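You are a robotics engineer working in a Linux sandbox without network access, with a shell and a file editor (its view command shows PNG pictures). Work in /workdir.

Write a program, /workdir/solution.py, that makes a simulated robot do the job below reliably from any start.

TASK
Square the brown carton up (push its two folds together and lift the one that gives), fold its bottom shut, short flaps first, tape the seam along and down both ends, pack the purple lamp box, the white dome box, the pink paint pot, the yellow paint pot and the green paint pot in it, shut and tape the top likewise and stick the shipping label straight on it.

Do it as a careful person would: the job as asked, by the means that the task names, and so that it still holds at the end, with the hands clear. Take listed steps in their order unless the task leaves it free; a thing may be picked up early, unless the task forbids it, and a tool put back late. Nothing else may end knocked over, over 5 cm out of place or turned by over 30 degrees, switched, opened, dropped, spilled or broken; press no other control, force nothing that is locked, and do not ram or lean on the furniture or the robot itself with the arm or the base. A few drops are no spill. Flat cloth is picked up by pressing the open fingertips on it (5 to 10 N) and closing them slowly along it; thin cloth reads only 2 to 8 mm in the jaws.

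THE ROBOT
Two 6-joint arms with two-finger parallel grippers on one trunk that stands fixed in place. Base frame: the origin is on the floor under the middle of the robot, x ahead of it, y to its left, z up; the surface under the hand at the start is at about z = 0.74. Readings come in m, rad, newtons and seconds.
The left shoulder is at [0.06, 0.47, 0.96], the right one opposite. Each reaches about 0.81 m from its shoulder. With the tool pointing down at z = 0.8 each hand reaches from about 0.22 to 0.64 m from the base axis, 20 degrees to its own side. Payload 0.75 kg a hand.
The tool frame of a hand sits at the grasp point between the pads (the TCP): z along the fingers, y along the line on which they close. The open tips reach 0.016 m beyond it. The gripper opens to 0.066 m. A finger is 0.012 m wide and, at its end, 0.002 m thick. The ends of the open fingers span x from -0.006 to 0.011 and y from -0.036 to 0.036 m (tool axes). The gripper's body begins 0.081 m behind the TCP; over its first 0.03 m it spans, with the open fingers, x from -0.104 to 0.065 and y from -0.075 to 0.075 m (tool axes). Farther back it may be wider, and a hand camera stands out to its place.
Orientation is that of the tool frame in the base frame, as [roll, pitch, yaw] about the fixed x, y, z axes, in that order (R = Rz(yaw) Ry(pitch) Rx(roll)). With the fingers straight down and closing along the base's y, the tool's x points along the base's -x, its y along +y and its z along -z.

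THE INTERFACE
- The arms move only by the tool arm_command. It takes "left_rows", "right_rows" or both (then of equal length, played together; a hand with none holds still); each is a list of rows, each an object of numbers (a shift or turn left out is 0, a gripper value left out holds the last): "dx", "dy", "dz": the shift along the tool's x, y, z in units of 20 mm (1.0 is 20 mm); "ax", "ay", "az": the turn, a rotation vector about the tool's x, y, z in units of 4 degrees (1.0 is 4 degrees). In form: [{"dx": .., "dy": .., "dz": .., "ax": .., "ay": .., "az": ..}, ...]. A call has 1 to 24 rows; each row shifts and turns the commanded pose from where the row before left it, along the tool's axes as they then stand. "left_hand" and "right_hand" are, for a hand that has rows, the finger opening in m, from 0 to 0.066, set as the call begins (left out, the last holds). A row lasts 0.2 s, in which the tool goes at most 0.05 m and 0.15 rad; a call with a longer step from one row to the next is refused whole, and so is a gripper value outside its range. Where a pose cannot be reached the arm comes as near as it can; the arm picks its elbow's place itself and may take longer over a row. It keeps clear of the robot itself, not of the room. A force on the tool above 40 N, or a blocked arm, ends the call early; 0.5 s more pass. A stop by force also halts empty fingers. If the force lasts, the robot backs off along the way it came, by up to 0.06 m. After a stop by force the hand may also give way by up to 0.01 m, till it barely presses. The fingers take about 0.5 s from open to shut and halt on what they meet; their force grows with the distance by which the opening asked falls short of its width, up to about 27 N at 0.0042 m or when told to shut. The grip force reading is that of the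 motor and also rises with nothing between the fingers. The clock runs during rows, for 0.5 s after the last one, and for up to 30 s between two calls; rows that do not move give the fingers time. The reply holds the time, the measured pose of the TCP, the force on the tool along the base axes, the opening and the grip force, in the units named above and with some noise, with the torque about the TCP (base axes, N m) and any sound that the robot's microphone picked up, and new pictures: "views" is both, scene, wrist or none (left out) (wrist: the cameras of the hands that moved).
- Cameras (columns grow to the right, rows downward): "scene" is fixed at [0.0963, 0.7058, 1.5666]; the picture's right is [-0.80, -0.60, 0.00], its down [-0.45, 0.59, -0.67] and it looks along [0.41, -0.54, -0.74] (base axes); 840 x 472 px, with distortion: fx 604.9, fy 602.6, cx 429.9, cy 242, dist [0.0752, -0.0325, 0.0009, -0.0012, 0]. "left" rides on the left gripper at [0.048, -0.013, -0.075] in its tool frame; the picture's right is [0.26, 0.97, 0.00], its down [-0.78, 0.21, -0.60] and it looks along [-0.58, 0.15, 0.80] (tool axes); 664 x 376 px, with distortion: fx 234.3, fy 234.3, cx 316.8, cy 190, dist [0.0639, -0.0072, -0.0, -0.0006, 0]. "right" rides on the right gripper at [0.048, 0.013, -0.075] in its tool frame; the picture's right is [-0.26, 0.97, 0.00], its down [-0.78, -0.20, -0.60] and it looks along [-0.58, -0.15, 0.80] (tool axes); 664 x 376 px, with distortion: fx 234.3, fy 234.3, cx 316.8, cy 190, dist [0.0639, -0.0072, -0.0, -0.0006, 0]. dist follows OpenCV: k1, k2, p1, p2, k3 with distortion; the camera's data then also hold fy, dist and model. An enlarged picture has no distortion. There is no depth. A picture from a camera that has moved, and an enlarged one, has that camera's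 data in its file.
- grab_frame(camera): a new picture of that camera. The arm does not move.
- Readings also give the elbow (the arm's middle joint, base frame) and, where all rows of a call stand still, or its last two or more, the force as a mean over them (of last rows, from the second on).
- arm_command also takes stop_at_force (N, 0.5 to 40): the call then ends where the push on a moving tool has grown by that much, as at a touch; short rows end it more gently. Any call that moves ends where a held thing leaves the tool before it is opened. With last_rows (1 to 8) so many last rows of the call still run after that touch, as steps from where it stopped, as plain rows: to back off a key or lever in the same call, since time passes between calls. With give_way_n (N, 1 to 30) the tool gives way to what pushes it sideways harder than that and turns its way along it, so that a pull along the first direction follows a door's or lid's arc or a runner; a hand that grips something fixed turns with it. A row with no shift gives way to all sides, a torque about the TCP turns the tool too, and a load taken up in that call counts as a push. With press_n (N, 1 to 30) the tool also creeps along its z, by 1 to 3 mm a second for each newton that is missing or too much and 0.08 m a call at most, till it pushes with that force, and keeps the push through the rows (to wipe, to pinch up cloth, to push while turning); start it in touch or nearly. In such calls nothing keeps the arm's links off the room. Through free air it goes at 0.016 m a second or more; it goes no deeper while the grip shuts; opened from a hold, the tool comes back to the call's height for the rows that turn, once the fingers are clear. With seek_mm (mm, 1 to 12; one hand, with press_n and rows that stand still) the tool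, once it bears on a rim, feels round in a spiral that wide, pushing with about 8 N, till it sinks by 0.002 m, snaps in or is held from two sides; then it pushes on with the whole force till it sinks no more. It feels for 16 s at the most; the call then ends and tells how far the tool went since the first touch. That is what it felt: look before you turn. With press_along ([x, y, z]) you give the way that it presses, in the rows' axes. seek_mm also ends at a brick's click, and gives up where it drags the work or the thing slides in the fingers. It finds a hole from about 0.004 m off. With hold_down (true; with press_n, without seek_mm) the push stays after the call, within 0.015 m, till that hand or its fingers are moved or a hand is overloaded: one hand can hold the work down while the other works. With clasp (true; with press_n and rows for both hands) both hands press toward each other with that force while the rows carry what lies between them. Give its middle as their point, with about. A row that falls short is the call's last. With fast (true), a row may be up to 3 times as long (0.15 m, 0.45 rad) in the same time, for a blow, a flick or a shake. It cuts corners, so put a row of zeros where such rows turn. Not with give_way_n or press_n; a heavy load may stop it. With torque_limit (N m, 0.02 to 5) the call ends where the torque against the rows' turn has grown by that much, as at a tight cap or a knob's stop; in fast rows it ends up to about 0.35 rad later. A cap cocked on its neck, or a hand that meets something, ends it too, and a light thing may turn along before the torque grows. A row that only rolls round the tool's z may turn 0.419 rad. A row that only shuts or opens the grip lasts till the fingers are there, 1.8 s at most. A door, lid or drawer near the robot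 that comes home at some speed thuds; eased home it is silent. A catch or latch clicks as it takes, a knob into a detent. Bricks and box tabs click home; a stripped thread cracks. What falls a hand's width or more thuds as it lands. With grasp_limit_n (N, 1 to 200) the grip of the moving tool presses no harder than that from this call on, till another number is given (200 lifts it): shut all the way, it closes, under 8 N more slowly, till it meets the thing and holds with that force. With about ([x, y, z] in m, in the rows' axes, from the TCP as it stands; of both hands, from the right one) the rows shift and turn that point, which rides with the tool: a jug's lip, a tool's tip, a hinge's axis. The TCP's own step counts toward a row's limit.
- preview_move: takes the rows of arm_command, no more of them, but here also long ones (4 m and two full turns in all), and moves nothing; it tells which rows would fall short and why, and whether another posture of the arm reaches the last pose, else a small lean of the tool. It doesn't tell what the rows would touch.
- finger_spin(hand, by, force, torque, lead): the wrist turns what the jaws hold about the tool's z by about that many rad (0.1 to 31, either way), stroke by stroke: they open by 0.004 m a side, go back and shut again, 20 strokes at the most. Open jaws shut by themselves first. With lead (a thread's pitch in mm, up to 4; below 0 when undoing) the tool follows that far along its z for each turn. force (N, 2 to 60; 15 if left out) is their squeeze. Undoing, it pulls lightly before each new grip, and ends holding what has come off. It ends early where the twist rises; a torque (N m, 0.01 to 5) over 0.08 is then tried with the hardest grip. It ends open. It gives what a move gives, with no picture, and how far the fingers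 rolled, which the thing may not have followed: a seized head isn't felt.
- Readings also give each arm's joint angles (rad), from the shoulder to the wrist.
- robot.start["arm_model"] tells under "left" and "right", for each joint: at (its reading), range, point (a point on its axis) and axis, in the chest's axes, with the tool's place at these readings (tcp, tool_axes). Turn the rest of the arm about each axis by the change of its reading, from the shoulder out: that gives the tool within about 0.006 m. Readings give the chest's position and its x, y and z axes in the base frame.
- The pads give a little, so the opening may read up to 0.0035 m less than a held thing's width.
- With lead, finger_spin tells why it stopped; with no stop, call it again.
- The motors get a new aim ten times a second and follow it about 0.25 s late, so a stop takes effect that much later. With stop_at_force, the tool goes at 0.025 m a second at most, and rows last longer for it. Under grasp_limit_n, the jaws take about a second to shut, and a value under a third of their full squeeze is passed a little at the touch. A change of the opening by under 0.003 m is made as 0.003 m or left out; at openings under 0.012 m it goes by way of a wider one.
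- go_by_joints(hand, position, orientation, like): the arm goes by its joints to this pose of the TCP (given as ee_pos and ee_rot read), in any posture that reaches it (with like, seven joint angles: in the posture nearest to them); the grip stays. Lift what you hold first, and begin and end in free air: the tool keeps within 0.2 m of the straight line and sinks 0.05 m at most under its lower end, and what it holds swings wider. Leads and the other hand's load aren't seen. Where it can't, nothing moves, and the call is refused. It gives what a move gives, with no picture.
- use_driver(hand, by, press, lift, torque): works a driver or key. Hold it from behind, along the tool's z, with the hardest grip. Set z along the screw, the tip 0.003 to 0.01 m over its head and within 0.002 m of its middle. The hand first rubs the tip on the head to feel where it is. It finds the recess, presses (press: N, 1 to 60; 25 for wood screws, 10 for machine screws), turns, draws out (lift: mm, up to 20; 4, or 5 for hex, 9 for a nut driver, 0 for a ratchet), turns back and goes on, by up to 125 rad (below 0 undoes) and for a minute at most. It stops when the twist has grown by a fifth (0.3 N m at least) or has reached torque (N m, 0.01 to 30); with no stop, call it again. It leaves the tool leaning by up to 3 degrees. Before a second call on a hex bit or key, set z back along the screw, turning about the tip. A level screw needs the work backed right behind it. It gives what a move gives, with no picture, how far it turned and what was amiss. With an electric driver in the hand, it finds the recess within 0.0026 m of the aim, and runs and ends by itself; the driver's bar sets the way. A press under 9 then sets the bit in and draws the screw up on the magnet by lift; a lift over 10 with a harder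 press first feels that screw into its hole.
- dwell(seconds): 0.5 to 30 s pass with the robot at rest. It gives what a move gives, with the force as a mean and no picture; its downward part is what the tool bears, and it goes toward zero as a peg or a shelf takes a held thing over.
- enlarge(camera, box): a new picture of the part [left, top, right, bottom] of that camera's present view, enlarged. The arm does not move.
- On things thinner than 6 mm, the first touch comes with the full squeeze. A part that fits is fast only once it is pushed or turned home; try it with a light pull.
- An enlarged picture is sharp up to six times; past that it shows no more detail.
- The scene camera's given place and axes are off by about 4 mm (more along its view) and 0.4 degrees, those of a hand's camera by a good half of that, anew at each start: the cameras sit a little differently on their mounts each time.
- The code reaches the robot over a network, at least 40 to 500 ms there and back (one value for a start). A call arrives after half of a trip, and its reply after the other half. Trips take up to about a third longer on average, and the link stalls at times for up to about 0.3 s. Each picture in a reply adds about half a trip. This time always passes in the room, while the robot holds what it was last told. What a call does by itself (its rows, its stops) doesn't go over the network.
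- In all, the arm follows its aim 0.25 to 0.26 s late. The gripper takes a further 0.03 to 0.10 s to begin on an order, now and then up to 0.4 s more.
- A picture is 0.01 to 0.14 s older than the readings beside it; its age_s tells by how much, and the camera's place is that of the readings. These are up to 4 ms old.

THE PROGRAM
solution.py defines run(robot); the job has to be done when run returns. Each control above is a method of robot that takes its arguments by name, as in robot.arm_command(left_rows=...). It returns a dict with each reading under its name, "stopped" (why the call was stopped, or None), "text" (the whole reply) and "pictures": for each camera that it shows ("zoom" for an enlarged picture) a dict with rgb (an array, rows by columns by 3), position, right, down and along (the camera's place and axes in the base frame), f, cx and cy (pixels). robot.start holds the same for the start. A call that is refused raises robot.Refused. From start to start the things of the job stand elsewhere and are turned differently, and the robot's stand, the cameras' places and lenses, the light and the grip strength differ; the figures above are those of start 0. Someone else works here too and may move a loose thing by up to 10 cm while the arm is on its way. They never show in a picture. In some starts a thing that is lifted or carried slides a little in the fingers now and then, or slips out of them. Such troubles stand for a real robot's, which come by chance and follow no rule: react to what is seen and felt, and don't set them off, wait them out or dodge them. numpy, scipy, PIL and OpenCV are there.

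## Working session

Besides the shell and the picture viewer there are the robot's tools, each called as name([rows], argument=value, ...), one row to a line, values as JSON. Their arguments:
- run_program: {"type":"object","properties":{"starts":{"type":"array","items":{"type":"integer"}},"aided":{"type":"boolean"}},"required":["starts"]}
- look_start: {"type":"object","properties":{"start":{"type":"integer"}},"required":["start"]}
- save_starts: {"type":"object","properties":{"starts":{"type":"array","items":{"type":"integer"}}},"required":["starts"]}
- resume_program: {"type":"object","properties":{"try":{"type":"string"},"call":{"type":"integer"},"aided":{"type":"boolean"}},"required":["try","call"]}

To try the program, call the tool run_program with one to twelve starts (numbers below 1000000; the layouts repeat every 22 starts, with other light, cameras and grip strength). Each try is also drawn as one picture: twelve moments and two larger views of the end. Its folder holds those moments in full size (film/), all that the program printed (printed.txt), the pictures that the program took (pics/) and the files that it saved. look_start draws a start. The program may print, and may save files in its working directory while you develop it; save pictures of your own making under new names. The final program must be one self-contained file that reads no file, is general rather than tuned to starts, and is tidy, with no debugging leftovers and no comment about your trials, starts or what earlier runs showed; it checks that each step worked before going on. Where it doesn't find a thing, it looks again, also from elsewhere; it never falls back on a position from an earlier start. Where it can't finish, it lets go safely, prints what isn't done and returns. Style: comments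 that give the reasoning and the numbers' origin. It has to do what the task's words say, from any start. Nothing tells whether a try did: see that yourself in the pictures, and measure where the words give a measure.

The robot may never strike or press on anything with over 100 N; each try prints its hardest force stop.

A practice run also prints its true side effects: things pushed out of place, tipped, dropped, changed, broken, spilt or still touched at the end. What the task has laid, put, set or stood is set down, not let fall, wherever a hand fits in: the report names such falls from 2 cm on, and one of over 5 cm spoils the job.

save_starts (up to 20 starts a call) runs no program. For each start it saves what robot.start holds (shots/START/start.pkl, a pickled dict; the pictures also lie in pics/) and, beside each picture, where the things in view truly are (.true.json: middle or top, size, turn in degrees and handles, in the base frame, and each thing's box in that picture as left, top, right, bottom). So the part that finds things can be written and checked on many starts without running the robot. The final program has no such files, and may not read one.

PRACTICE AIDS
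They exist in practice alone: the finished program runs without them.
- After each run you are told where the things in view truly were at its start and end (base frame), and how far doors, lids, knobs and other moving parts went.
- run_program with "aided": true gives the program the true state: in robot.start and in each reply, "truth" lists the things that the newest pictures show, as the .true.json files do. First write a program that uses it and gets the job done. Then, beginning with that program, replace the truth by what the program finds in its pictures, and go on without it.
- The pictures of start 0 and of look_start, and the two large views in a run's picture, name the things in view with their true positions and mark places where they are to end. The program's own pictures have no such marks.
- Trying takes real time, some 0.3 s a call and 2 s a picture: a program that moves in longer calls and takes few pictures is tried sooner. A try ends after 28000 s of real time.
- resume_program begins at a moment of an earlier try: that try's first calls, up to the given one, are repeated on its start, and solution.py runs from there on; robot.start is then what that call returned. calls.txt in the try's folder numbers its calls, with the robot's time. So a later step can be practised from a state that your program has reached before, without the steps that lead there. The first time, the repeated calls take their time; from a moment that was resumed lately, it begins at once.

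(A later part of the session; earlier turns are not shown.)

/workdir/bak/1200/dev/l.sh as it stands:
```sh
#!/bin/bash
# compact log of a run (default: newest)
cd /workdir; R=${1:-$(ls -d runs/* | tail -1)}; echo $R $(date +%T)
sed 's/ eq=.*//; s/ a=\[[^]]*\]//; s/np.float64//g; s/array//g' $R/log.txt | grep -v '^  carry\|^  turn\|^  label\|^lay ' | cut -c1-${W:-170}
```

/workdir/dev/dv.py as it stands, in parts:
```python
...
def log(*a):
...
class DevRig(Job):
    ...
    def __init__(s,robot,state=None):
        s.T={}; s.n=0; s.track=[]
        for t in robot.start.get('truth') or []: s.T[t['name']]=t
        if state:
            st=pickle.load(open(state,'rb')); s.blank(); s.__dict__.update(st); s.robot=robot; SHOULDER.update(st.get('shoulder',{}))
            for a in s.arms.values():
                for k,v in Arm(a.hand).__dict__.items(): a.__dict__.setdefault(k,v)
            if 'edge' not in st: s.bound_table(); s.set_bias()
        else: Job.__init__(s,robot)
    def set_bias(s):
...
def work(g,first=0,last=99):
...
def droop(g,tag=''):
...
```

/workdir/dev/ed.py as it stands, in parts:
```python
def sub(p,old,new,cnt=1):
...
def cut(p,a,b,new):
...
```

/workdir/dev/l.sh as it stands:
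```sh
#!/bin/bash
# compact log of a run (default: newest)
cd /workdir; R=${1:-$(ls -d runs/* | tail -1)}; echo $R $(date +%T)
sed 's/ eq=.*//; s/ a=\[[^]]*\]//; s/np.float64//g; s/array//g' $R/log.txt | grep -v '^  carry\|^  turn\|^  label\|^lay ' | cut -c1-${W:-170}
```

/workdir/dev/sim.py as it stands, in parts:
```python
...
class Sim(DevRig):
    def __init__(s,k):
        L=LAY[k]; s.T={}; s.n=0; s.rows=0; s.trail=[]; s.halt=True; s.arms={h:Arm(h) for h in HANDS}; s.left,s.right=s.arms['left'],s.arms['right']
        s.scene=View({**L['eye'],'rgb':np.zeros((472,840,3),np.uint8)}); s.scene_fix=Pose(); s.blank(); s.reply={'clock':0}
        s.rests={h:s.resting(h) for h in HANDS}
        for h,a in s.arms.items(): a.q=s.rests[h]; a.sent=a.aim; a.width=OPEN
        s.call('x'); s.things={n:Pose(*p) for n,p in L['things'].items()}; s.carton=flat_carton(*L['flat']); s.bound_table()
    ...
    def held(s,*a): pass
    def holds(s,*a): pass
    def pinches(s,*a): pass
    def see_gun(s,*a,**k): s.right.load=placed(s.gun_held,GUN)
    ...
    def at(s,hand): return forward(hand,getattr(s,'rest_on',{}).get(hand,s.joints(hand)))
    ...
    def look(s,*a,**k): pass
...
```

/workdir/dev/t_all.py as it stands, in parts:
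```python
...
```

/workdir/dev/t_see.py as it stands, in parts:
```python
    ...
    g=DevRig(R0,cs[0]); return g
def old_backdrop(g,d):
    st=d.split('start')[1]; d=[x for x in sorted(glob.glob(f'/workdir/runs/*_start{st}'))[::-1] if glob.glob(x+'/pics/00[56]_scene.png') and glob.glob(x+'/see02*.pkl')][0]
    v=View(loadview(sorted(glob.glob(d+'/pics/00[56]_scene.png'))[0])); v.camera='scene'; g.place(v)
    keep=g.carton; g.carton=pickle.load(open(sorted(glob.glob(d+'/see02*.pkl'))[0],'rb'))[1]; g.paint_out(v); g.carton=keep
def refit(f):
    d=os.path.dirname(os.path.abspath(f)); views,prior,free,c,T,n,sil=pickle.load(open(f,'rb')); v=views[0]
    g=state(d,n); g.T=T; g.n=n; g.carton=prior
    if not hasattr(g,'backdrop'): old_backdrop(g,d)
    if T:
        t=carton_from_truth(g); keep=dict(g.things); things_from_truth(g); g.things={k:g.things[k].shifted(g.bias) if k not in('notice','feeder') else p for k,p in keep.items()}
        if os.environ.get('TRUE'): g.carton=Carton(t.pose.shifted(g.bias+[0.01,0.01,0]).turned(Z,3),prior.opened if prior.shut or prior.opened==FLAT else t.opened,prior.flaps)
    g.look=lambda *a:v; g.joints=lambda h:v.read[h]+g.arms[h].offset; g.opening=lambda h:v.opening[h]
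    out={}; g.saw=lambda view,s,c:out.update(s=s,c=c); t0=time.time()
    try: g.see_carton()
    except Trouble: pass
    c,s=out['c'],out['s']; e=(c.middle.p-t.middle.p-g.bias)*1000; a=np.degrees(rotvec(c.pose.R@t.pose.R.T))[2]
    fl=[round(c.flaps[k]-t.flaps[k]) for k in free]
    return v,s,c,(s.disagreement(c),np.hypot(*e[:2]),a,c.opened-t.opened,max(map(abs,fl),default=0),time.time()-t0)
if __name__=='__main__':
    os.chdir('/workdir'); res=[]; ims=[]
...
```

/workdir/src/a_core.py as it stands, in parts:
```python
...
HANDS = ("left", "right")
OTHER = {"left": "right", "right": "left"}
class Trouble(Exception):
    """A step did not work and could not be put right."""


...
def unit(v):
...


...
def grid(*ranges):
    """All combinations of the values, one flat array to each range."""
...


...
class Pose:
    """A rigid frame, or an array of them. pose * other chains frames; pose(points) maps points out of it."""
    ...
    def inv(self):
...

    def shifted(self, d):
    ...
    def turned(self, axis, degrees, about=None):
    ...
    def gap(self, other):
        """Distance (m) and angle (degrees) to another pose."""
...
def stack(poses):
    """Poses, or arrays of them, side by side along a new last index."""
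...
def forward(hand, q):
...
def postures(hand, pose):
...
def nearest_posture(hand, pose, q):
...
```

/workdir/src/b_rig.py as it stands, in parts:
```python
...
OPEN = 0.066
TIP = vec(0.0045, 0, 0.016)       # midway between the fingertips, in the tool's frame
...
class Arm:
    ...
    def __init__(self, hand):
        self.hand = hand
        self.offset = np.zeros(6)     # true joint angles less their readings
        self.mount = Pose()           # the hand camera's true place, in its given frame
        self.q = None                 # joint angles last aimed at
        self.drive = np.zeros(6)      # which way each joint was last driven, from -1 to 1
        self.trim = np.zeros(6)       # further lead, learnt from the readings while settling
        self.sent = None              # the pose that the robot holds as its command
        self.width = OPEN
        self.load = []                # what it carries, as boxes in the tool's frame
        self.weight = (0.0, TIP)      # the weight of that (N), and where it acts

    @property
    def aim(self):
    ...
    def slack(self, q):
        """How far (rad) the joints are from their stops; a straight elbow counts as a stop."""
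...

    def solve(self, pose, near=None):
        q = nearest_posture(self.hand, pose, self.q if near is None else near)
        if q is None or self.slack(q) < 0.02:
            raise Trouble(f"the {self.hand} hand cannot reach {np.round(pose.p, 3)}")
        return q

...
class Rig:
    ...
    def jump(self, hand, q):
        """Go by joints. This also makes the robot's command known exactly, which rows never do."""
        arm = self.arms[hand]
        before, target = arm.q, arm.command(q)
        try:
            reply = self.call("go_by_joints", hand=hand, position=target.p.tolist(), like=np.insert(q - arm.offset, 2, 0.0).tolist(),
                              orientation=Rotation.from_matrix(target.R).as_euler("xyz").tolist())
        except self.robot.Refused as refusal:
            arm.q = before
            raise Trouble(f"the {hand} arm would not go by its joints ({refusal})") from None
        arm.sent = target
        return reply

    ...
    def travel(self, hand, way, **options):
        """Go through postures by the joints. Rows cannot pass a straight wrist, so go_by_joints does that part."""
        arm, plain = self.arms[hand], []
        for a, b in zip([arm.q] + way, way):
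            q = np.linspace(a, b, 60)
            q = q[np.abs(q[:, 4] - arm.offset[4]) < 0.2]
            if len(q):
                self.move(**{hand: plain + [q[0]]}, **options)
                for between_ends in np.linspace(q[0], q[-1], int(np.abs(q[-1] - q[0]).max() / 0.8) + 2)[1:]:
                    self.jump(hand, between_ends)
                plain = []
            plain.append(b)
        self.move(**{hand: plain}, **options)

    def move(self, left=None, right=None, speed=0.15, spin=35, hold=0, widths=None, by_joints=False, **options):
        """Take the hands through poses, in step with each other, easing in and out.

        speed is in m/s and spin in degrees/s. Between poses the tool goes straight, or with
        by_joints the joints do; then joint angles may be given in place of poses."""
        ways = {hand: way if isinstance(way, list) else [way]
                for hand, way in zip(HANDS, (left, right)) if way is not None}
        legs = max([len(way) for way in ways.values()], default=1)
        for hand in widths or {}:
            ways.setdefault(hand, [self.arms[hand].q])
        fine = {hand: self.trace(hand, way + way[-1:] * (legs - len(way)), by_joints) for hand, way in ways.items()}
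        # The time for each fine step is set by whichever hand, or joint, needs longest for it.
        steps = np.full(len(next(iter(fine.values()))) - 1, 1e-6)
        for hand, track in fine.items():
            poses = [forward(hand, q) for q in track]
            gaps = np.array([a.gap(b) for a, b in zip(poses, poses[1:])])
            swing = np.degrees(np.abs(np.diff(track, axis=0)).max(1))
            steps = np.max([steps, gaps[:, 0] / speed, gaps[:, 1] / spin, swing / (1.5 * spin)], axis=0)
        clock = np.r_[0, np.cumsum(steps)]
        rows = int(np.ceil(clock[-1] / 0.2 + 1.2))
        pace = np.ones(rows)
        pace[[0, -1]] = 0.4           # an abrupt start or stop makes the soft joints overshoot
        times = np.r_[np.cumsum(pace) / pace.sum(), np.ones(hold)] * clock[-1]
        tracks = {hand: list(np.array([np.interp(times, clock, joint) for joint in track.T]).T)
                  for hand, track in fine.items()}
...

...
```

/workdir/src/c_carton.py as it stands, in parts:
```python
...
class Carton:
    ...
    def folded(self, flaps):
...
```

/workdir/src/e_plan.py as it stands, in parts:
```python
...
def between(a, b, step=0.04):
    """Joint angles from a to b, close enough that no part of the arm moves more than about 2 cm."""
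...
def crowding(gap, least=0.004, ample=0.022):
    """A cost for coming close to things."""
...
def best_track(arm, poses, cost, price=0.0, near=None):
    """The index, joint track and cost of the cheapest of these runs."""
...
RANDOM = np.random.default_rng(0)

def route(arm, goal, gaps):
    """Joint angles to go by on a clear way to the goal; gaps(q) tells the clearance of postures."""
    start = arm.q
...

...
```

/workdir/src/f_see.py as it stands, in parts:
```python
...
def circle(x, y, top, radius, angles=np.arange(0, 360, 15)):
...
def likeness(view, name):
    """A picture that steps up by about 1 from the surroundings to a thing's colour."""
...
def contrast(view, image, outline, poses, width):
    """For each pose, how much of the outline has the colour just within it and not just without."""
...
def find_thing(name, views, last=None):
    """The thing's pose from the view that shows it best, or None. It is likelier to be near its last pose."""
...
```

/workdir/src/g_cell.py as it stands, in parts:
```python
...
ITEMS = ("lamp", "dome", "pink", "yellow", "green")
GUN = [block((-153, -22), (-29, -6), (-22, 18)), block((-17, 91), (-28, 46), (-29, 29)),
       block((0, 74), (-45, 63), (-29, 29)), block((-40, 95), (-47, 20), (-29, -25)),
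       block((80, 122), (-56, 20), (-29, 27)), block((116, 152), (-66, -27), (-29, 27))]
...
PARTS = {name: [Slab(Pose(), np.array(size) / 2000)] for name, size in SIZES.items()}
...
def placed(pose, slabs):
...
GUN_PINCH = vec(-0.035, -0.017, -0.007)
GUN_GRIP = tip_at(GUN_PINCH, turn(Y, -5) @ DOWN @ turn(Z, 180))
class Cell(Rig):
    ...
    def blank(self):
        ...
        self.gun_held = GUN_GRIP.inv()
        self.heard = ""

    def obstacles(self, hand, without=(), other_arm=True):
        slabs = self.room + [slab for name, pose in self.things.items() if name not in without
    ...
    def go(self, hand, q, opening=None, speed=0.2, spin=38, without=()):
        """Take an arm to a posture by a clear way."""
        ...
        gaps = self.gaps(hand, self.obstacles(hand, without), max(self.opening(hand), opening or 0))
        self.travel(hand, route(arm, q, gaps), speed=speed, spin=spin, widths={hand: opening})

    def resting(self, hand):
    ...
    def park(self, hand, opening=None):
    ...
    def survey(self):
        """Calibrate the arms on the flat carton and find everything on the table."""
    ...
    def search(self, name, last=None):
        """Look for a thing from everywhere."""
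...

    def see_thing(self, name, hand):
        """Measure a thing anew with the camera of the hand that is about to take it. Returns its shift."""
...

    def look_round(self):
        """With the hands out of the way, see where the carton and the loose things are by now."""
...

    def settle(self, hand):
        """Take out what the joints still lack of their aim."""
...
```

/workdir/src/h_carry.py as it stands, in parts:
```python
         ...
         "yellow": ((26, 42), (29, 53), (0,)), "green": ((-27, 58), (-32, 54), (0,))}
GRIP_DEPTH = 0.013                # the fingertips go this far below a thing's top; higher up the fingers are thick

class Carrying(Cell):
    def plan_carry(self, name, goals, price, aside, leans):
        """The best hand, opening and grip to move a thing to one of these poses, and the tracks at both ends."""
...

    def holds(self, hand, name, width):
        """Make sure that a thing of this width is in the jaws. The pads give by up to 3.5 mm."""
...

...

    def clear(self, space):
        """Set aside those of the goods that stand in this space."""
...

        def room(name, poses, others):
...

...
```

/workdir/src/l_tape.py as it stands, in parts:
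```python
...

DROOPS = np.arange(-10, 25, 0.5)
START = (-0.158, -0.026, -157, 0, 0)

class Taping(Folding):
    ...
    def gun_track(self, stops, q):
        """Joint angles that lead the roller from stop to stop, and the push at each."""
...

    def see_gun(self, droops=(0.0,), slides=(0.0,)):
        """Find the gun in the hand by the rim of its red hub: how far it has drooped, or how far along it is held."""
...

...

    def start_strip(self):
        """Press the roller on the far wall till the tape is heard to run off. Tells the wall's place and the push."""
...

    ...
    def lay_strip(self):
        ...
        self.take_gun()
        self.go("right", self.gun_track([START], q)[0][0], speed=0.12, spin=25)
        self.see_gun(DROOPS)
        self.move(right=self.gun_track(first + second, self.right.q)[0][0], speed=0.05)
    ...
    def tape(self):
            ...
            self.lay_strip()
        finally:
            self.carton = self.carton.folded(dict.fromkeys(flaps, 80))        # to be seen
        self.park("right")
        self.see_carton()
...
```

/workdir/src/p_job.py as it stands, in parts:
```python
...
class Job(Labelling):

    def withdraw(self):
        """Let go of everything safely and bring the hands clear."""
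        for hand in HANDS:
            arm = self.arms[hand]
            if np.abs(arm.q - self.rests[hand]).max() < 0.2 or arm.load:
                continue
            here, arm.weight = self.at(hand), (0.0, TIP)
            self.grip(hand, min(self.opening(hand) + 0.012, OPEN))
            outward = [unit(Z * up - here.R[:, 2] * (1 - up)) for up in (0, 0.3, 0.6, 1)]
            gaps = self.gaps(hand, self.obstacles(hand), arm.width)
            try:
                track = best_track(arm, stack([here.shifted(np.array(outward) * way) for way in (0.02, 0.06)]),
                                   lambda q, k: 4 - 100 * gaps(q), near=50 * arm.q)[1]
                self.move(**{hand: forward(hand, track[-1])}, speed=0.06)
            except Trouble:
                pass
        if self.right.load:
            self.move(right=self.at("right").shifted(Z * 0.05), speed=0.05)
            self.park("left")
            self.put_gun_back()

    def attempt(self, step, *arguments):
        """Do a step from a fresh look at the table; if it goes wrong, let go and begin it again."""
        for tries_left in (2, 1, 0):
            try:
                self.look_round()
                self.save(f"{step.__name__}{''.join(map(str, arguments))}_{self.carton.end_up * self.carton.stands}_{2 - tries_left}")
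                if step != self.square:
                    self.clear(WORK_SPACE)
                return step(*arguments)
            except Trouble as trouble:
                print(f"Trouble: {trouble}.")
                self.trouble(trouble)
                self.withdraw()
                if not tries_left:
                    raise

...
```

```bash
cd /workdir; python3 - <<'E'
import sys; sys.path.insert(0,'/workdir/dev')
from dv import *
for f in sorted(glob.glob('runs/07[06]_start*/c*.pkl')):
    r=pickle.load(open(f,'rb'))['reply']
    if min(r['left_width'],r['right_width'])<0.003 : print(f[5:],r['left_width'],r['left_finger_force'],r['right_width'],r['right_finger_force'])
s=pickle.load(open('shots/3/start.pkl','rb')); print(s.keys()); print(s['text'][:600])
E
```

```text
070_start0/c56.pkl 0.0 18.7 0.0 19.2
070_start11/c111.pkl 0.0 23.1 0.0 24.4
070_start11/c128.pkl 0.0 23.1 0.0 23.4
070_start11/c52.pkl 0.0 24.9 0.0 25.4
070_start11/c84.pkl 0.0 24.9 0.0658 0.1
070_start14/c101.pkl 0.0 18.9 0.066 0.0
070_start14/c73.pkl 0.0 18.6 0.0 20.6
070_start2/c108.pkl 0.0 17.6 0.0 19.0
070_start2/c66.pkl 0.0 18.8 0.0 19.4
076_start0/c64.pkl 0.0 19.8 0.0 19.1
076_start0/c92.pkl 0.0 19.4 0.066 0.0
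076_start11/c107.pkl 0.0 22.9 0.0 23.9
076_start11/c124.pkl 0.0 23.2 0.0 23.9
076_start11/c202.pkl 0.0 25.4 0.0217 33.2
076_start11/c229.pkl 0.0 25.0 0.0497 0.2
076_start11/c261.pkl 0.0126 0.1 0.0 25.5
076_start11/c273.pkl 0.0403 0.0 0.0 25.6
076_start11/c286.pkl 0.0 22.8 0.0 25.1
076_start11/c306.pkl 0.0 23.1 0.0473 0.1
076_start11/c309.pkl 0.0 23.1 0.0473 0.1
076_start11/c53.pkl 0.0 25.5 0.0 25.8
076_start11/c80.pkl 0.0 25.4 0.0658 0.1
076_start14/c110.pkl 0.0 18.3 0.066 0.1
076_start14/c136.pkl 0.0 20.4 0.0 20.5
076_start14/c149.pkl 0.0 20.1 0.0 20.6
076_start14/c181.pkl 0.0 19.9 0.0216 26.5
076_start14/c210.pkl 0.0 20.7 0.0496 0.0
076_start14/c240.pkl 0.0124 0.1 0.0 20.4
076_start14/c252.pkl 0.0396 0.0 0.0 20.6
076_start14/c265.pkl 0.0 21.0 0.0 20.6
076_start14/c285.pkl 0.0 20.0 0.0432 0.1
076_start14/c84.pkl 0.0 18.3 0.0 18.4
dict_keys(['stopped', 'text', 'clock', 'left_ee_pos', 'left_ee_rot', 'left_force', 'left_wrist_torque', 'left_width', 'left_finger_force', 'left_joint angles', 'left_elbow', 'right_ee_pos', 'right_ee_rot', 'right_force', 'right_wrist_torque', 'right_width', 'right_finger_force', 'right_joint angles', 'right_elbow', 'chest position', 'chest axes', 'pictures', 'arm_model'])
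clock: 0.0
left_ee_pos: [0.3169, 0.1591, 1.0463]
left_ee_rot: [3.133, -0.005, 3.14]
left_force: [0.2, 0.0, 0.8]
left_wrist_torque: [0.01, 0.01, 0.02]
left_width: 0.066
left_finger_force: 0.1
left_joint angles: [0.881, 0.155, 0.0, 1.421, -0.002, 1.576, 0.878]
left_elbow: [0.1269, 0.3891, 1.2471]
right_ee_pos: [0.3296, -0.1303, 1.0053]
right_ee_rot: [-3.133, -0.007, -3.14]
right_force: [0.1, -0.1, -0.5]
right_wrist_torque: [-0.03, 0.01, -0.02]
right_width: 0.066
right_finger_force: 0.0
right_joint angles: [0.901, 0.269, 0.0, 1.395, 0.002, 1.489, 0.897]
right_elbow: [0.1451, -0.3619, 1.2329]
ches
```

```bash
cd /workdir; sed -n '156,168p;191,204p' runs/076_start14/calls.txt | tr '\n' ';'; echo; W=220 dev/l.sh runs/076_start14 | sed -n '6,40p' | grep -v '^   [lr] p='; W=220 dev/l.sh runs/076_start2 | sed -n '6,40p'| grep -v '^   [lr] p='
```

```text
156 416.1 s arm_command;157 417.1 s arm_command;158 418.2 s arm_command;159 419.6 s arm_command;160 419.7 s grab_frame;161 422.0 s arm_command;162 425.5 s arm_command;163 428.8 s arm_command;164 429.9 s go_by_joints;165 431.1 s go_by_joints;166 435.9 s arm_command;167 436.1 s grab_frame;168 437.2 s arm_command;191 503.4 s arm_command;192 505.2 s arm_command;193 507.3 s arm_command;194 510.9 s arm_command;195 514.4 s arm_command;196 515.6 s go_by_joints;197 516.6 s arm_command;198 517.6 s go_by_joints;199 523.0 s arm_command;200 523.1 s grab_frame;201 525.3 s arm_command;202 526.3 s arm_command;203 527.8 s arm_command;204 530.0 s arm_command;
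=== 0 square n 25 clock 62.9
   SAW n=26 d=0.010 moved=0 mid=[ 0.483 -0.098  0.747] open=2.0  | err=[-1.4 -0.1  0.1] [ 0.1 -0.   0.1] true open=2 
   ROUND lamp 28 moved None true [-0. -1.  0.]
SAVED square_0_0 after call 28
squaring -0.015 0.0 0.0 0.1 2.299279171658764
clear lamp [ 0.3727 -0.3714  0.756 ] [ 0.3715 -0.38    0.756 ] 0.03476452035351538
   SAW lamp 30 [-0.4  0.3  0. ] err (([-0.3,  1.4,  0. ]), (0.2))
   HELD lamp gripped n=35/35 w=0.0352 in tool=[ 6. -2. 18.] tilt=0 yaw=80.0
   SAW lamp 36 [1. 0. 0.] err (([0.7, 1.4, 0. ]), (0.1))
   call 37 stopped in row 5 (right hand): the held thing left the tool; the commanded pose is now the measured one ['stopped in row 5 (right hand): the held thing left the tool; the commanded pose is now the measured one
TROUBLE 38 a move was stopped (stopped in row 5 (right hand): the held thing left the tool; the commanded pose is now the measured one) square:205 clear:104 carry:64 move:185 play:136 after_stop:144
[trouble] n=38 t=113.0
   CARTON  n=38: (old) c=[0.461, -0.016, 0.742] yaw=-74.0 tilt=0 Bb=0 Fb=0 Lb=0 Rb=-0 Bt=0 Rt=-0 Bw=178 Rw=2
   SAW n=42 d=0.010 moved=0 mid=[ 0.483 -0.098  0.747] open=2.0  | err=[-1.4 -0.   0.1] [ 0.1 -0.   0.1] true open=2 
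   ROUND lamp 44 moved None true [-5.  4.  0.]
SAVED square_0_1 after call 44
squaring -0.015 0.0 0.0 0.1 2.312888787962679
clear lamp [ 0.3733 -0.3711  0.756 ] [ 0.3715 -0.38    0.756 ] 0.03642854829739441
   SAW lamp 46 [-3.8  5.2  0. ] err (([0.9, 1.6, 0. ]), (0.1))
   HELD lamp gripped n=51/51 w=0.0352 in tool=[ 6. -2. 18.] tilt=0 yaw=79.0
   SAW lamp 52 [ 0.5 -0.5  0. ] err (([0.4, 2.1, 0. ]), (0.2))
   HELD lamp lifted n=53/53 w=0.0352 in tool=[ 6. -2. 18.] tilt=0 yaw=79.0
   HELD lamp over n=54/54 w=0.0352 in tool=[ 7. -1. 18.] tilt=0 yaw=120.0
   HELD lamp placed n=59/59 w=0.0352 in tool=[ 7. -0. 17.] tilt=1 yaw=120.0 deck=[-224.  -13.  138.]
clear yellow [0.4755 0.1903 0.76  ] [0.4465 0.305  0.76  ] 0.4731579171025999
   SAW yellow 64 [ 0.5 -1.   0. ] err (([ 0.4, -1.2,  0. ]), (-0.7))
   HELD yellow gripped n=67/67 w=0.0464 in tool=[ 5.  1. 22.] tilt=0 yaw=-132.0
   SAW yellow 68 [-1.4  0.5  0. ] err (([-0.1, -0.7,  0. ]), (1.7))
   HELD yellow lifted n=69/69 w=0.0464 in tool=[ 4.  1. 21.] tilt=0 yaw=-132.0
   HELD yellow over n=70/70 w=0.0464 in tool=[ 4.  1. 22.] tilt=0 yaw=-119.0
   HELD yellow placed n=75/75 w=0.0464 in tool=[ 4.  2. 21.] tilt=1 yaw=-119.0 deck=[ 397.  -21. -132.]
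SAVED cleared after call 77
   SAW n=80 d=0.011 moved=1 mid=[ 0.483 -0.098  0.747] open=2.0  | err=[-1.   0.4 -0. ] [ 0.  -0.  -0.1] true open=2 
=== 0 square n 25 clock 68.5
   SAW n=26 d=0.016 moved=0 mid=[ 0.387 -0.068  0.747] open=2.0  | err=[ 1.1 -0.4 -0. ] [0.  0.  0.3] true open=2 
   ROUND yellow 28 moved None true [2. 2. 0.]
SAVED square_0_0 after call 28
squaring 0.045 0.075 7.0 0.7 3.1238155735363295
clear lamp [ 0.3121 -0.3426  0.756 ] [ 0.2938 -0.38    0.756 ] 0.1663305744480873
   SAW lamp 30 [-0.5  2.   0. ] err (([3.3, 0.4, 0. ]), (-0.1))
   HELD lamp gripped n=35/35 w=0.0354 in tool=[ 2.  3. 17.] tilt=0 yaw=-107.0
   SAW lamp 36 [-1.5 -1.   0. ] err (([ 2.8, -1.6,  0. ]), (-0.5))
   HELD lamp lifted n=37/37 w=0.0354 in tool=[ 2.  2. 17.] tilt=2 yaw=-106.0
   HELD lamp over n=38/38 w=0.0354 in tool=[ 1.  3. 17.] tilt=1 yaw=-91.0
   HELD lamp placed n=40/40 w=0.0354 in tool=[ 1.  3. 17.] tilt=1 yaw=-91.0 deck=[-290.  -10.   92.]
clear green [0.3795 0.2084 0.76  ] [0.3088 0.35   0.76  ] 0.6330267296141556
   SAW green 45 [ 0.  -0.5  0. ] err (([ 0.2, -1. ,  0. ]), (4.9))
   HELD green gripped n=50/50 w=0.0464 in tool=[ 3.  2. 21.] tilt=0 yaw=-167.0
   SAW green 51 None err None
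TROUBLE 64 the green was not found square:205 clear:104 carry:60 see_thing:220 search:212
[trouble] n=64 t=169.0
   CARTON  n=64: c=[0.37, 0.014, 0.742] yaw=-81.0 tilt=0 Bb=0 Bw=178
   SAW n=65 d=0.016 moved=1 mid=[ 0.386 -0.068  0.747] open=2.0  | err=[ 1.  -0.3 -0. ] [0.  0.  0.4] true open=2 
   ROUND yellow 67 moved None true [2. 2. 0.]
   ROUND green 67 moved None true [-56. 439. 310.]
SAVED square_0_1 after call 67
squaring 0.03 0.12 7.0 1.0 3.131236923694664
clear pink [0.4464 0.3076 0.76  ] [0.4438 0.335  0.76  ] 0.11006179819678147
   call 68 None ['heard: thud, thud']
   SAW pink 69 [-0.6  0.4  0. ] err (([-1.5, -1. ,  0. ]), (1.4))
   HELD pink gripped n=74/74 w=0.0467 in tool=[ 2.  1. 20.] tilt=0 yaw=92.0
   SAW pink 75 [1.5 0.5 0. ] err (([-1. , -0.5,  0. ]), (0.2))
   HELD pink lifted n=76/76 w=0.0467 in tool=[ 2.  2. 21.] tilt=0 yaw=92.0
   HELD pink over n=77/77 w=0.0467 in tool=[ 2.  1. 21.] tilt=0 yaw=101.0
   HELD pink placed n=79/79 w=0.0467 in tool=[ 2.  1. 21.] tilt=0 yaw=101.0 deck=[ 390.  -14. -176.]
clear green [0.3795 0.2079 0.76  ] [0.3688 0.41   0.76  ] 0.8427138682537996
```

```bash
cd /workdir; W=330 dev/l.sh runs/076_start11 | sed -n '/=== 8/,$p' | head -30;  W=220 dev/l.sh runs/076_start14 | sed -n '/=== 8/,/=== 10/p'; grep -n '  carry' runs/076_start11/log.txt | head -20
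```

```text
=== 8 pack lamp n 280 clock 826.6
   SAW n=284 d=0.039 moved=3 mid=[0.388 0.003 0.793] open=90.0 f1=-38 b1=-42 | err=[2.  2.5 0.7] [ 0.1 -0.1  0.5] true open=88 -43 -44
   ROUND pink 286 moved [ 7. -1.  0.] true [ 5. -2.  0.]
SAVED packlamp_1_0 after call 286
   SAW lamp 290 [2.3 0.1 0. ] err (([1.5, 0.7, 0. ]), (0.3))
   HELD lamp gripped n=295/295 w=0.035 in tool=[ 6. -1. 17.] tilt=0 yaw=147.0
   SAW lamp 296 [ 0.2 -3.1  0. ] err (([ 1.7, -0.4, -1. ]), (0.6))
   HELD lamp lifted n=297/297 w=0.035 in tool=[ 6. -2. 17.] tilt=0 yaw=147.0
TROUBLE 298 the right arm would not go by its joints (it found no way there; nothing moved) pack:110 carry:67 go:96 travel:155 jump:117
[trouble] n=298 t=862.7
   l p=[0.364 0.408 1.09 ] e=[-3  1 -1] F=[ 1 -1  0] w=0.0
   r p=[ 0.588 -0.321  0.973] e=[-3  1  0] F=[-4 -1  0] w=0.035
   CARTON  n=298: c=[0.441, 0.067, 0.792] yaw=-42.0 tilt=90 Rb=90 Bt=-41 Ft=-43 Lt=4 Rt=-0 Rw=88
   call 299 None ['heard: thud']
   SAW n=304 d=0.039 moved=0 mid=[0.388 0.002 0.793] open=90.0 f1=-36 b1=-42 | err=[2.  2.2 0.7] [ 0.1 -0.1  0.5] true open=88 -43 -42
   ROUND lamp 306 moved [217. 246.   0.] true [218. 245.   0.]
   ROUND pink 306 moved [ 7. -1.  0.] true [ 5. -2.  0.]
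SAVED packlamp_1_1 after call 306
clear lamp [ 0.6654 -0.2377  0.756 ] [ 0.5687 -0.485   0.756 ] 1.0622210585031484
TROUBLE 306 neither hand can move the lamp clear:104 carry:50 plan_carry:37
[trouble] n=306 t=874.5
   l p=[0.363 0.408 1.091] e=[-4  1 -1] F=[1 0 0] w=0.0
   r p=[ 0.177 -0.764  1.088] e=[ 0 -1 -3] F=[ 1 -4  1] w=0.0473
   CARTON  n=306: c=[0.441, 0.067, 0.792] yaw=-42.0 tilt=90 Ft=-43 Lt=4 Lw=88
   SAW n=307 d=0.039 moved=0 mid=[0.388 0.003 0.793] open=90.0 f1=-35 b1=-42 | err=[2.  2.7 0.7] [ 0.1 -0.1  0.4] true open=88 -43 -42
   ROUND pink 309 moved [ 7. -1.  0.] true [ 5. -2.  0.]
SAVED packlamp_1_2 after call 309
clear lamp [ 0.6654 -0.2377  0.756 ] [ 0.5687 -0.485   0.756 ] 1.0622210585031484
TROUBLE 309 neither hand can move the lamp clear:104 carry:50 plan_carry:37
[trouble] n=309 t=874.5
=== 8 pack lamp n 259 clock 688.2
   SAW n=263 d=0.030 moved=2 mid=[ 0.409 -0.002  0.793] open=90.0 f1=-43 b1=-39 | err=[1.  0.5 0.9] [ 0.1 -0.   1.2] true open=88 -43 -40
SAVED packlamp_1_0 after call 265
   SAW lamp 267 [5.5 2.  0. ] err (([0.4, 3.5, 0. ]), (0.6))
   HELD lamp gripped n=270/270 w=0.0352 in tool=[ 9. -1. 17.] tilt=0 yaw=120.0
   SAW lamp 271 [3.8 2.5 0. ] err (([0.1, 4. , 0. ]), (0.9))
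   HELD lamp lifted n=272/272 w=0.0352 in tool=[ 9. -1. 17.] tilt=0 yaw=119.0
   HELD lamp over n=273/273 w=0.0352 in tool=[ 8. -1. 17.] tilt=0 yaw=51.0
   HELD lamp placed n=278/278 w=0.0352 in tool=[ 7. -0. 17.] tilt=1 yaw=51.0 deck=[-39. -31. -75.]
   SAW lamp 281 [ 2. -1.  0.] err (([-0.8, -0.3,  1. ]), (1.8))
=== 9 pack dome n 281 clock 727.5
   SAW n=283 d=0.077 moved=0 mid=[ 0.409 -0.002  0.793] open=90.0 f1=-44 b1=-38 | err=[0.9 0.5 0.9] [ 0.  -0.   1.1] true open=88 -43 -40
SAVED packdome_1_0 after call 285
   SAW dome 287 [1.5 0.5 0. ] err (([1.1, 1.8, 0. ]), (-0.4))
   HELD dome gripped n=291/291 w=0.0504 in tool=[ 8. -1. 21.] tilt=0 yaw=-127.0
   SAW dome 292 [2.4 1.  0. ] err (([2.4, 2.8, 0. ]), (-0.4))
   HELD dome lifted n=293/293 w=0.0504 in tool=[ 9. -2. 23.] tilt=1 yaw=-126.0
   HELD dome over n=294/294 w=0.0504 in tool=[10. -1. 21.] tilt=0 yaw=-129.0
   HELD dome placed n=299/299 w=0.0504 in tool=[10. -1. 21.] tilt=1 yaw=-129.0 deck=[ 20. -59. -70.]
   SAW dome 302 None err None
=== 10 pack pink n 302 clock 767.1
10:  carry pink left -20 0.0 0.44
11:  carry pink left -20 0.0 0.44
12:  carry pink left 0 0.0 0.43
13:  carry pink left 0 0.0 0.43
14:  carry pink left 20 0.0 0.44
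15:  carry pink left 20 0.0 0.44
335:  carry lamp right -20 0.05 3.79
336:  carry lamp right -20 0.05 3.79
```

```bash
cd /workdir; cat > /tmp/e.py <<'E'
import sys; sys.path.insert(0,'/workdir/dev')
from ed import *
# ---- routes
sub('src/a_core.py','''    """A step did not work and could not be put right."""
''','''    """A step did not work."""


class NoWay(Trouble):
    """The robot refused a way that was planned for it."""
''')
sub('src/b_rig.py','''raise Trouble(f"the {hand} arm would not go by its joints''','''raise NoWay(f"the {hand} arm would not go by its joints''')
cut('src/b_rig.py','''        arm, plain = self.arms[hand], []''','''    def move(self''','''        arm, plain = self.arms[hand], []
        for a, b in zip([arm.q] + way, way):
            if arm.bend(a) * arm.bend(b) > 0:
                plain.append(b)
                continue
            self.move(**{hand: plain + [a]}, **options)
            self.jump(hand, b)
            plain = [b]
        self.move(**{hand: plain}, **options)

''')
sub('src/b_rig.py','''    def solve(self, pose, near=None):''','''    def bend(self, q):
        return q[4] - self.offset[4]

    def solve(self, pose, near=None):''')
sub('src/b_rig.py','''        self.load = []                # what it carries, as boxes in the tool's frame
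        self.weight = (0.0, TIP)      # the weight of that (N), and where it acts
''','''        self.unload()

    def unload(self):
        self.carried = None           # the name of what it carries
        self.load = []                # the boxes of that, in the tool's frame
        self.weight = (0.0, TIP)      # its weight (N), and where that acts
''')
cut('src/e_plan.py','def route(arm, goal, gaps):',None,'''def route(arm, goal, gaps, plain=True):
    """Joint angles to go by on a clear way to the goal; gaps(q) tells the clearance of postures."""
    start = arm.q
    ends, bends = gaps(np.array([start, goal])), np.sign([arm.bend(start), arm.bend(goal)])

    def completed(stops):
        """Where the wrist has to pass straight, it does so in a leg of its own."""
        way = []
        for a, b in zip([start] + stops, stops + [goal]):
            if arm.bend(a) * arm.bend(b) < 0:
                straight = a + (b - a) * arm.bend(a) / (a[4] - b[4])
                way += [straight + np.eye(6)[4] * 0.25 * np.sign(arm.bend(end)) for end in (a, b)]
            way.append(b)
        return way

    def shortfall(way):
        """How far the way comes within 25 mm of things; near its ends it may be as close as they are."""
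        q = np.concatenate([between(a, b) for a, b in zip([start] + way, way)])
        far, clear = [np.abs(q - end).max(1) for end in (start, goal)], gaps(q)
        wanted, least = (np.minimum(most, np.min([gap - 0.002 + slope * d for gap, d in zip(ends, far)], axis=0))
                         for most, slope in ((0.025, 0.06), (0.008, 0.01)))
        return np.max(wanted - clear) + 0.015 * np.any(clear < least - 0.001)

    def usable(q):
        return arm.slack(q) > 0.1 and (bends * arm.bend(q)).max() > 0.3

    def above(q):
        """No further stop, or one straight above this end of the way."""
        raised = [nearest_posture(arm.hand, forward(arm.hand, q).shifted(Z * up), q) for up in (0.05, 0.1, 0.16)]
        return [[]] + [[up] for up in raised if up is not None and usable(up) and np.abs(up - q).max() < 0.9]

    def detours(spread):
        for shares in [[0.5], [0.15, 0.85]] * 50:
            head, tail = stops[RANDOM.integers(len(stops))]
            a, b = (head or [start])[0], (tail or [goal])[0]
            # Ways round things mostly lead over them, with the upper arm leaning back.
            shift = (RANDOM.normal(size=6) * [0.6, 0.5, 0.6, 0.8, 0.8, 0.5] - [0, 0.5, 0.3, 0, 0, 0]) * spread
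            vias = [a + (b - a) * t + shift + RANDOM.normal(size=6) * 0.25 * spread for t in shares]
            if all(map(usable, vias)) and gaps(np.array(vias)).min() > 0.03:
                yield head + vias + tail

    best, stops = (np.inf, None), [(head, tail) for head in above(start) for tail in above(goal)]
    for spread in (0, 0.1, 0.25, 0.4, 0.6, 0.8, 1.0, 0.5, 0.7)[not plain:]:
        if best[0] <= 0 or (best[0] < 0.008 and spread > 0.5):
            break
        ways = map(completed, detours(spread) if spread else [head + tail for head, tail in stops])
        for way in sorted(ways, key=lambda way: np.linalg.norm(np.diff([start] + way, axis=0), axis=1).sum())[:25]:
            best = min(best, (shortfall(way), way), key=lambda tried: tried[0])
            if best[0] <= 0:
                break
    if best[0] > 0.015:
        raise Trouble(f"no clear way was found for the {arm.hand} arm")
    log("route", round(best[0], 3), len(best[1])) if best[0] > 0.004 else None
    return best[1]
''')
sub('src/g_cell.py','''        self.travel(hand, route(arm, q, gaps), speed=speed, spin=spin, widths={hand: opening})
''','''        for tries_left in (2, 1, 0):
            try:
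                return self.travel(hand, route(arm, q, gaps, plain=tries_left == 2), speed=speed, spin=spin, widths={hand: opening})
            except NoWay:
                log("REFUSED", hand, arm.q, q)
                if not tries_left:
                    raise
''')
# ---- carrying
cut('src/h_carry.py','    def holds(self','    def clear(self','''    def has(self, hand, name):
        """Whether the jaws stand at this thing's width. The pads give by up to 3.5 mm."""
        return -0.006 < self.opening(hand) - WIDTHS[name] < 0.004

    def holds(self, hand, name):
        if not self.has(hand, name):
            raise Trouble(f"the {name} is not in the {hand} hand as it should be")

    def pick_up(self, hand, name, opening, grip, track):
        arm = self.arms[hand]
        self.go(hand, track[0], opening)
        take = self.see_thing(name, hand) * forward(hand, track[1])
        self.move(**{hand: take}, speed=0.08)
        self.settle(hand)
        self.grip(hand, 0.0)
        self.held(hand, name, "gripped")
        self.holds(hand, name)
        self.see_thing(name, hand, in_jaws=True)
        self.taken = self.things.pop(name), arm.solve(take.shifted(Z * 0.06)), arm.q
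        arm.carried, arm.load, arm.weight = name, placed(grip.inv(), PARTS[name]), (0.6, TIP)
        self.move(**{hand: take.shifted(Z * 0.06)}, speed=0.1)
        self.held(hand, name, "lifted")
        self.holds(hand, name)

    def set_down(self, hand, place, above, on, aside=np.zeros(3)):
        """Bring what the hand carries to its place; it comes down `aside` of that, and slides into it."""
        arm, goal = self.arms[hand], forward(hand, on)
        name = arm.carried
        self.go(hand, above)
        self.held(hand, name, "over")
        self.holds(hand, name)
        self.move(**{hand: goal.shifted(aside + Z * 0.045)}, speed=0.1)
        self.settle(hand)
        self.move(**{hand: [goal.shifted(aside + Z * 0.007), goal.shifted(Z * 0.004), goal]}, speed=0.04)
        self.held(hand, name, "placed")
        self.holds(hand, name)
        self.things[name] = place
        arm.unload()
        self.grip(hand, WIDTHS[name] + 0.007)
        self.move(**{hand: [goal.shifted(Z * 0.05), forward(hand, above)]}, speed=0.1)

    def carry(self, name, goals, price=0.0, aside=np.zeros(3), leans=range(-40, 41, 10)):
        """Move a thing to the best of these poses. Tells which hand did it."""
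        hand, opening, grip, pick, place = self.plan_carry(name, goals, price, aside, leans)
        self.park(OTHER[hand])
        self.pick_up(hand, name, opening, grip, pick)
        self.set_down(hand, forward(hand, place[-1]) * grip.inv(), place[0], place[-1], aside)
        return hand

''')
sub('src/h_carry.py','''GRIP_DEPTH = 0.013 ''','''WIDTHS = {"gun": 0.023, **{name: SIZES[name][1] / 1000 for name in ITEMS}}
GRIP_DEPTH = 0.013 ''')
cut('src/g_cell.py','    def see_thing(self','    def look_round','''    def see_thing(self, name, hand, in_jaws=False):
        """Measure a thing anew with the camera of the hand that is taking it. Returns its shift."""
        last = self.things[name]
        seen = find_thing(name, [self.look(hand)], last)
        self.saw_thing(name, seen)
        if not seen and in_jaws:      # the fingers may hide it
            return Pose()
        self.things[name] = seen or self.search(name, last)
        distance, angle = last.gap(self.things[name])
        if not seen or distance > 0.01 or angle > 8:
            raise Trouble(f"the {name} was moved")
        return seen * last.inv()

''')
# ---- gun
cut('src/l_tape.py','DROOPS =','START =','')
cut('src/l_tape.py','    def see_gun(self','    def start_strip','''    def see_gun(self):
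        """Find how far the gun has drooped and slid in the jaws, by its red hub and the far end of its handle."""
        self.holds("right", "gun")
        view, (droop, slide, aside) = self.look("right"), grid(np.arange(-8, 30), np.arange(-7, 8) * 0.002, np.arange(-2, 3) * 0.0015)
        image, poses = likeness(view, "gun"), GUN_GRIP.inv() * Pose(np.outer(slide, X)).turned(Y, droop, GUN_PINCH - 0.006 * Z)
        seen = self.at("right") * poses * Pose(np.outer(aside, Y))
        fits = sum(weight * contrast(view, image, outline, seen, width) for outline, width, weight in GUN_MARKS)
        best = fits.argmax()
        log("see gun", round(fits[best], 2), droop[best], slide[best], aside[best])
        if fits[best] > 0.45:
            self.gun_held = poses[best]
        self.right.load = placed(self.gun_held, GUN)
        self.held("right", "gun", "seen")

    def take_gun(self):
        # The jaws turn the gun their way as they shut, which lets the wrist keep off its stop.
        arm, skew = self.right, np.arange(-15, 16, 3)
        grips = self.things["gun"] * Pose().turned(Z, skew, GUN_PINCH) * GUN_GRIP
        gaps = self.gaps("right", self.obstacles("right", ["gun"])[1:], 0.05)
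        i, (above, on, _), cost = best_track(arm, stack([grips * Pose(-Z * 0.08), grips, grips.shifted(Z * 0.06)]),
                                             lambda q, k: crowding(gaps(q)), (skew / 12) ** 2, near=arm.q - [0, 0, 0, 0, 0, 2])
        log("gun", skew[i], cost, on)
        self.go("right", above, 0.05)
        take = self.see_thing("gun", "right") * grips[i]
        self.move(right=take, speed=0.08)
        self.settle("right")
        self.grip("right", 0.0)
        self.holds("right", "gun")
        self.taken, self.gun_held = (self.things.pop("gun"), above, on), GUN_GRIP.inv()
        self.gun_home = self.gun_home or take * self.gun_held
        arm.carried, arm.load, arm.weight = "gun", placed(self.gun_held, GUN), (4.3, self.gun_held((0.015, -0.003, -0.002)))
        self.move(right=take.shifted(Z * 0.06), speed=0.08)

    def put_gun_back(self):
        """Held level the gun slowly droops in the jaws, so this is done without pauses."""
        arm = self.right
        self.go("right", arm.solve(self.gun_home.shifted(Z * 0.06) * self.gun_held.inv(), self.taken[2]))
        self.see_gun()
        grip = self.gun_home * self.gun_held.inv()
        self.move(right=grip.shifted(Z * 0.012), speed=0.08)
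        self.holds("right", "gun")
        arm.unload()
        self.things["gun"], self.gun_home = self.gun_home, None
        self.move(right=grip, speed=0.03)
        self.held("right", "gun", "down")
        self.grip("right", 0.05)
        self.move(right=grip * Pose(-Z * 0.07), speed=0.08)

''')
sub('src/l_tape.py','START = (','''# Parts of the gun's outline that the right camera sees while holding it: the handle's end and sides and
# the hub's rim, each with the width over which it is sampled, and its weight.
GUN_MARKS = [(np.array([(-0.151, y, 0.016, -1, 0, 0, 0) for y in np.linspace(-0.024, -0.011, 6)]), 0.004, 1),
             (np.array([(x, y, 0.014, 0, k, 0, 0) for x in (-0.14, -0.12, -0.1) for y, k in ((-0.0285, -1), (-0.006, 1))]), 0.002, 0.5),
             (circle(35, 9.3, 26, 35.5, np.arange(110, 251, 8)), 0.0015, 1)]
START = (''')
sub('src/l_tape.py','''        self.go("right", self.gun_track([START], q)[0][0], speed=0.12, spin=25)
        self.see_gun(DROOPS)''','''        self.go("right", self.gun_track([START], q)[0][0])
        self.see_gun()''')
sub('src/l_tape.py','''        finally:
            self.carton = self.carton.folded(dict.fromkeys(flaps, 80))        # to be seen
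        self.park("right")''','''        except Trouble:
            self.carton = self.carton.folded(dict.fromkeys(flaps, 53))
            raise
        self.carton = self.carton.folded(dict.fromkeys(flaps, 80))            # to be seen
        self.park("right")''')
sub('src/g_cell.py','''        self.heard = ""

    def obstacles''','''        self.gun_home = None
        self.taken = None             # the pose of the thing last picked up, and the postures above and on it

    def obstacles''')
cut('src/p_job.py','    def withdraw','    def attempt','''    def withdraw(self):
        """Let go of everything safely and bring the hands clear."""
        for hand in HANDS:
            arm = self.arms[hand]
            if arm.carried and not self.has(hand, arm.carried):
                # It has slipped out, and is to be looked for below the hand.
                place = self.taken[0]
                self.things[arm.carried] = place.shifted((arm.aim.p - forward(hand, self.taken[2]).p) * [1, 1, 0])
                arm.unload()
            if np.abs(arm.q - self.rests[hand]).max() > 0.2 and not arm.carried:
                arm.unload()
                self.grip(hand, min(self.opening(hand) + 0.012, OPEN))
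                self.back_off(hand)
        for hand in HANDS:
            if self.arms[hand].carried:
                self.back_off(hand)
                self.park(OTHER[hand])
                if self.arms[hand].carried == "gun":
                    self.put_gun_back()
                else:
                    self.set_down(hand, *self.taken)

    def back_off(self, hand):
        """Draw a hand back along its fingers or upward, whichever has more room."""
        arm, here = self.arms[hand], self.at(hand)
        outward = np.array([unit(Z * up - here.R[:, 2] * (1 - up)) for up in ((1,) if arm.carried else (0, 0.3, 0.6, 1))])
        gaps = self.gaps(hand, self.obstacles(hand), self.opening(hand))
        try:
            track = best_track(arm, stack([here.shifted(outward * way) for way in (0.02, 0.06)]),
                               lambda q, k: 4 - 100 * gaps(q), near=50 * arm.q)[1]
            self.move(**{hand: forward(hand, track[-1])}, speed=0.06)
        except Trouble:
            pass

''')
sub('dev/sim.py',"    def holds(s,*a): pass","    def has(s,*a): return True")
sub('dev/dv.py',"            if 'edge' not in st:","            if 'backdrop' not in st and hasattr(robot,'arm_command'): old_backdrop(s,os.path.dirname(state))\n            if 'edge' not in st:")
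s=open('/workdir/dev/t_see.py').read(); i=s.index('def old_backdrop'); j=s.index('def refit'); open('/workdir/dev/dv.py','a').write(s[i:j]); open('/workdir/dev/t_see.py','w').write(s[:i]+s[j:])
E
python3 /tmp/e.py; (python3 dev/t_all.py 11 0 > /tmp/a.txt 2>&1 & python3 dev/t_all.py 2 14 > /tmp/b.txt 2>&1; wait); cat /tmp/a.txt /tmp/b.txt; grep -c route /tmp/dry/log{11,0,2,14}.txt
```

```text
Traceback (most recent call last):
  File "/workdir/dev/t_all.py", line 7, in <module>
    open('log.txt','w'); g=Sim(k); t0=time.time(); msg='ok'
                           ~~~^^^
  File "/workdir/dev/sim.py", line 12, in __init__
    s.call('x'); s.things={n:Pose(*p) for n,p in L['things'].items()}; s.carton=flat_carton(*L['flat']); s.bound_table()
    ~~~~~~^^^^^
  File "/workdir/dev/sim.py", line 16, in call
    s.rows+=len(a.get('left_rows',a.get('right_rows',[]))); s.n+=1; s.reply.update(stopped=None,text=''); s.heard+='rip snap'; return s.reply
                                                                                                          ^^^^^^^
AttributeError: 'Sim' object has no attribute 'heard'. Did you mean: 'bear'?
Traceback (most recent call last):
  File "/workdir/dev/t_all.py", line 7, in <module>
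    open('log.txt','w'); g=Sim(k); t0=time.time(); msg='ok'
                           ~~~^^^
  File "/workdir/dev/sim.py", line 12, in __init__
    s.call('x'); s.things={n:Pose(*p) for n,p in L['things'].items()}; s.carton=flat_carton(*L['flat']); s.bound_table()
    ~~~~~~^^^^^
  File "/workdir/dev/sim.py", line 16, in call
    s.rows+=len(a.get('left_rows',a.get('right_rows',[]))); s.n+=1; s.reply.update(stopped=None,text=''); s.heard+='rip snap'; return s.reply
                                                                                                          ^^^^^^^
AttributeError: 'Sim' object has no attribute 'heard'. Did you mean: 'bear'?
/tmp/dry/log11.txt:1
/tmp/dry/log0.txt:1
/tmp/dry/log2.txt:0
/tmp/dry/log14.txt:0
```

```bash
cd /workdir; sed -i "s/s.T={}; s.n=0; s.rows=0;/s.T={}; s.heard=''; s.n=0; s.rows=0;/" dev/sim.py; (/usr/bin/env python3 dev/t_all.py 11 0 > /tmp/a.txt 2>&1 & python3 dev/t_all.py 2 14 > /tmp/b.txt 2>&1; wait); cat /tmp/a.txt /tmp/b.txt; grep  route /tmp/dry/log{11,0,2,14}.txt
cat > dev/full.py <<'E'
import sys; sys.path.insert(0,'/workdir/dev')
from dv import *
@guarded
def run(robot):
    g=DevRig(robot)
    g.survey(); g.set_bias(); log('bias',g.bias,g.edge); work(g)
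E
cat > dev/r.sh <<'E'
#!/bin/bash
# r.sh RUN CALL FIRST [LAST] [HALT]: solution.py = resume script
cat > /workdir/solution.py <<F
import sys; sys.path.insert(0,'/workdir/dev')
from dv import *
@guarded
def run(robot):
    g=DevRig(robot,'/workdir/runs/$1/c$2.pkl'); g.halt=${5:-True}
    work(g,$3,${4:-99})
F
E
chmod +x dev/r.sh; dev/r.sh 076_start14 285 9; grep SAVED runs/076_start14/log.txt | tail -3
```

```text
11 ok 293 calls 571 s 61s ['pink'] stand ['l2.61', 'l0.38'] lay ['l2.33'] flap [8, 7, 1, 1, 1, 2, 1, 2, 1, 2] hold [0, 1, 0, 1, 0, 1, 0, 0, 0]
0 ok 326 calls 648 s 61s ['lamp', 'pink'] stand ['l3.10', 'l0.25'] lay ['l2.21'] flap [8, 8, 1, 1, 1, 3, 1, 2, 1, 3] hold [0, 1, 0, 0, 0, 1, 0, 0, 0]
2 ok 296 calls 596 s 61s ['lamp', 'green'] stand ['l6.29', 'l0.38'] lay ['l2.33'] flap [8, 7, 1, 1, 1, 2, 1, 2, 1, 2] hold [0, 1, 0, 1, 0, 1, 0, 0, 0]
14 ok 294 calls 546 s 55s ['lamp', 'yellow'] stand ['l6.54', 'l0.27'] lay ['l2.20'] flap [8, 8, 1, 0, 1, 3, 1, 2, 1, 3] hold [0, 1, 0, 0, 0, 1, 0, 0, 0]
/tmp/dry/log11.txt:route 0.004 5
/tmp/dry/log2.txt:route 0.007 5
SAVED splay_1_0 after call 252
SAVED packlamp_1_0 after call 265
SAVED packdome_1_0 after call 285
```

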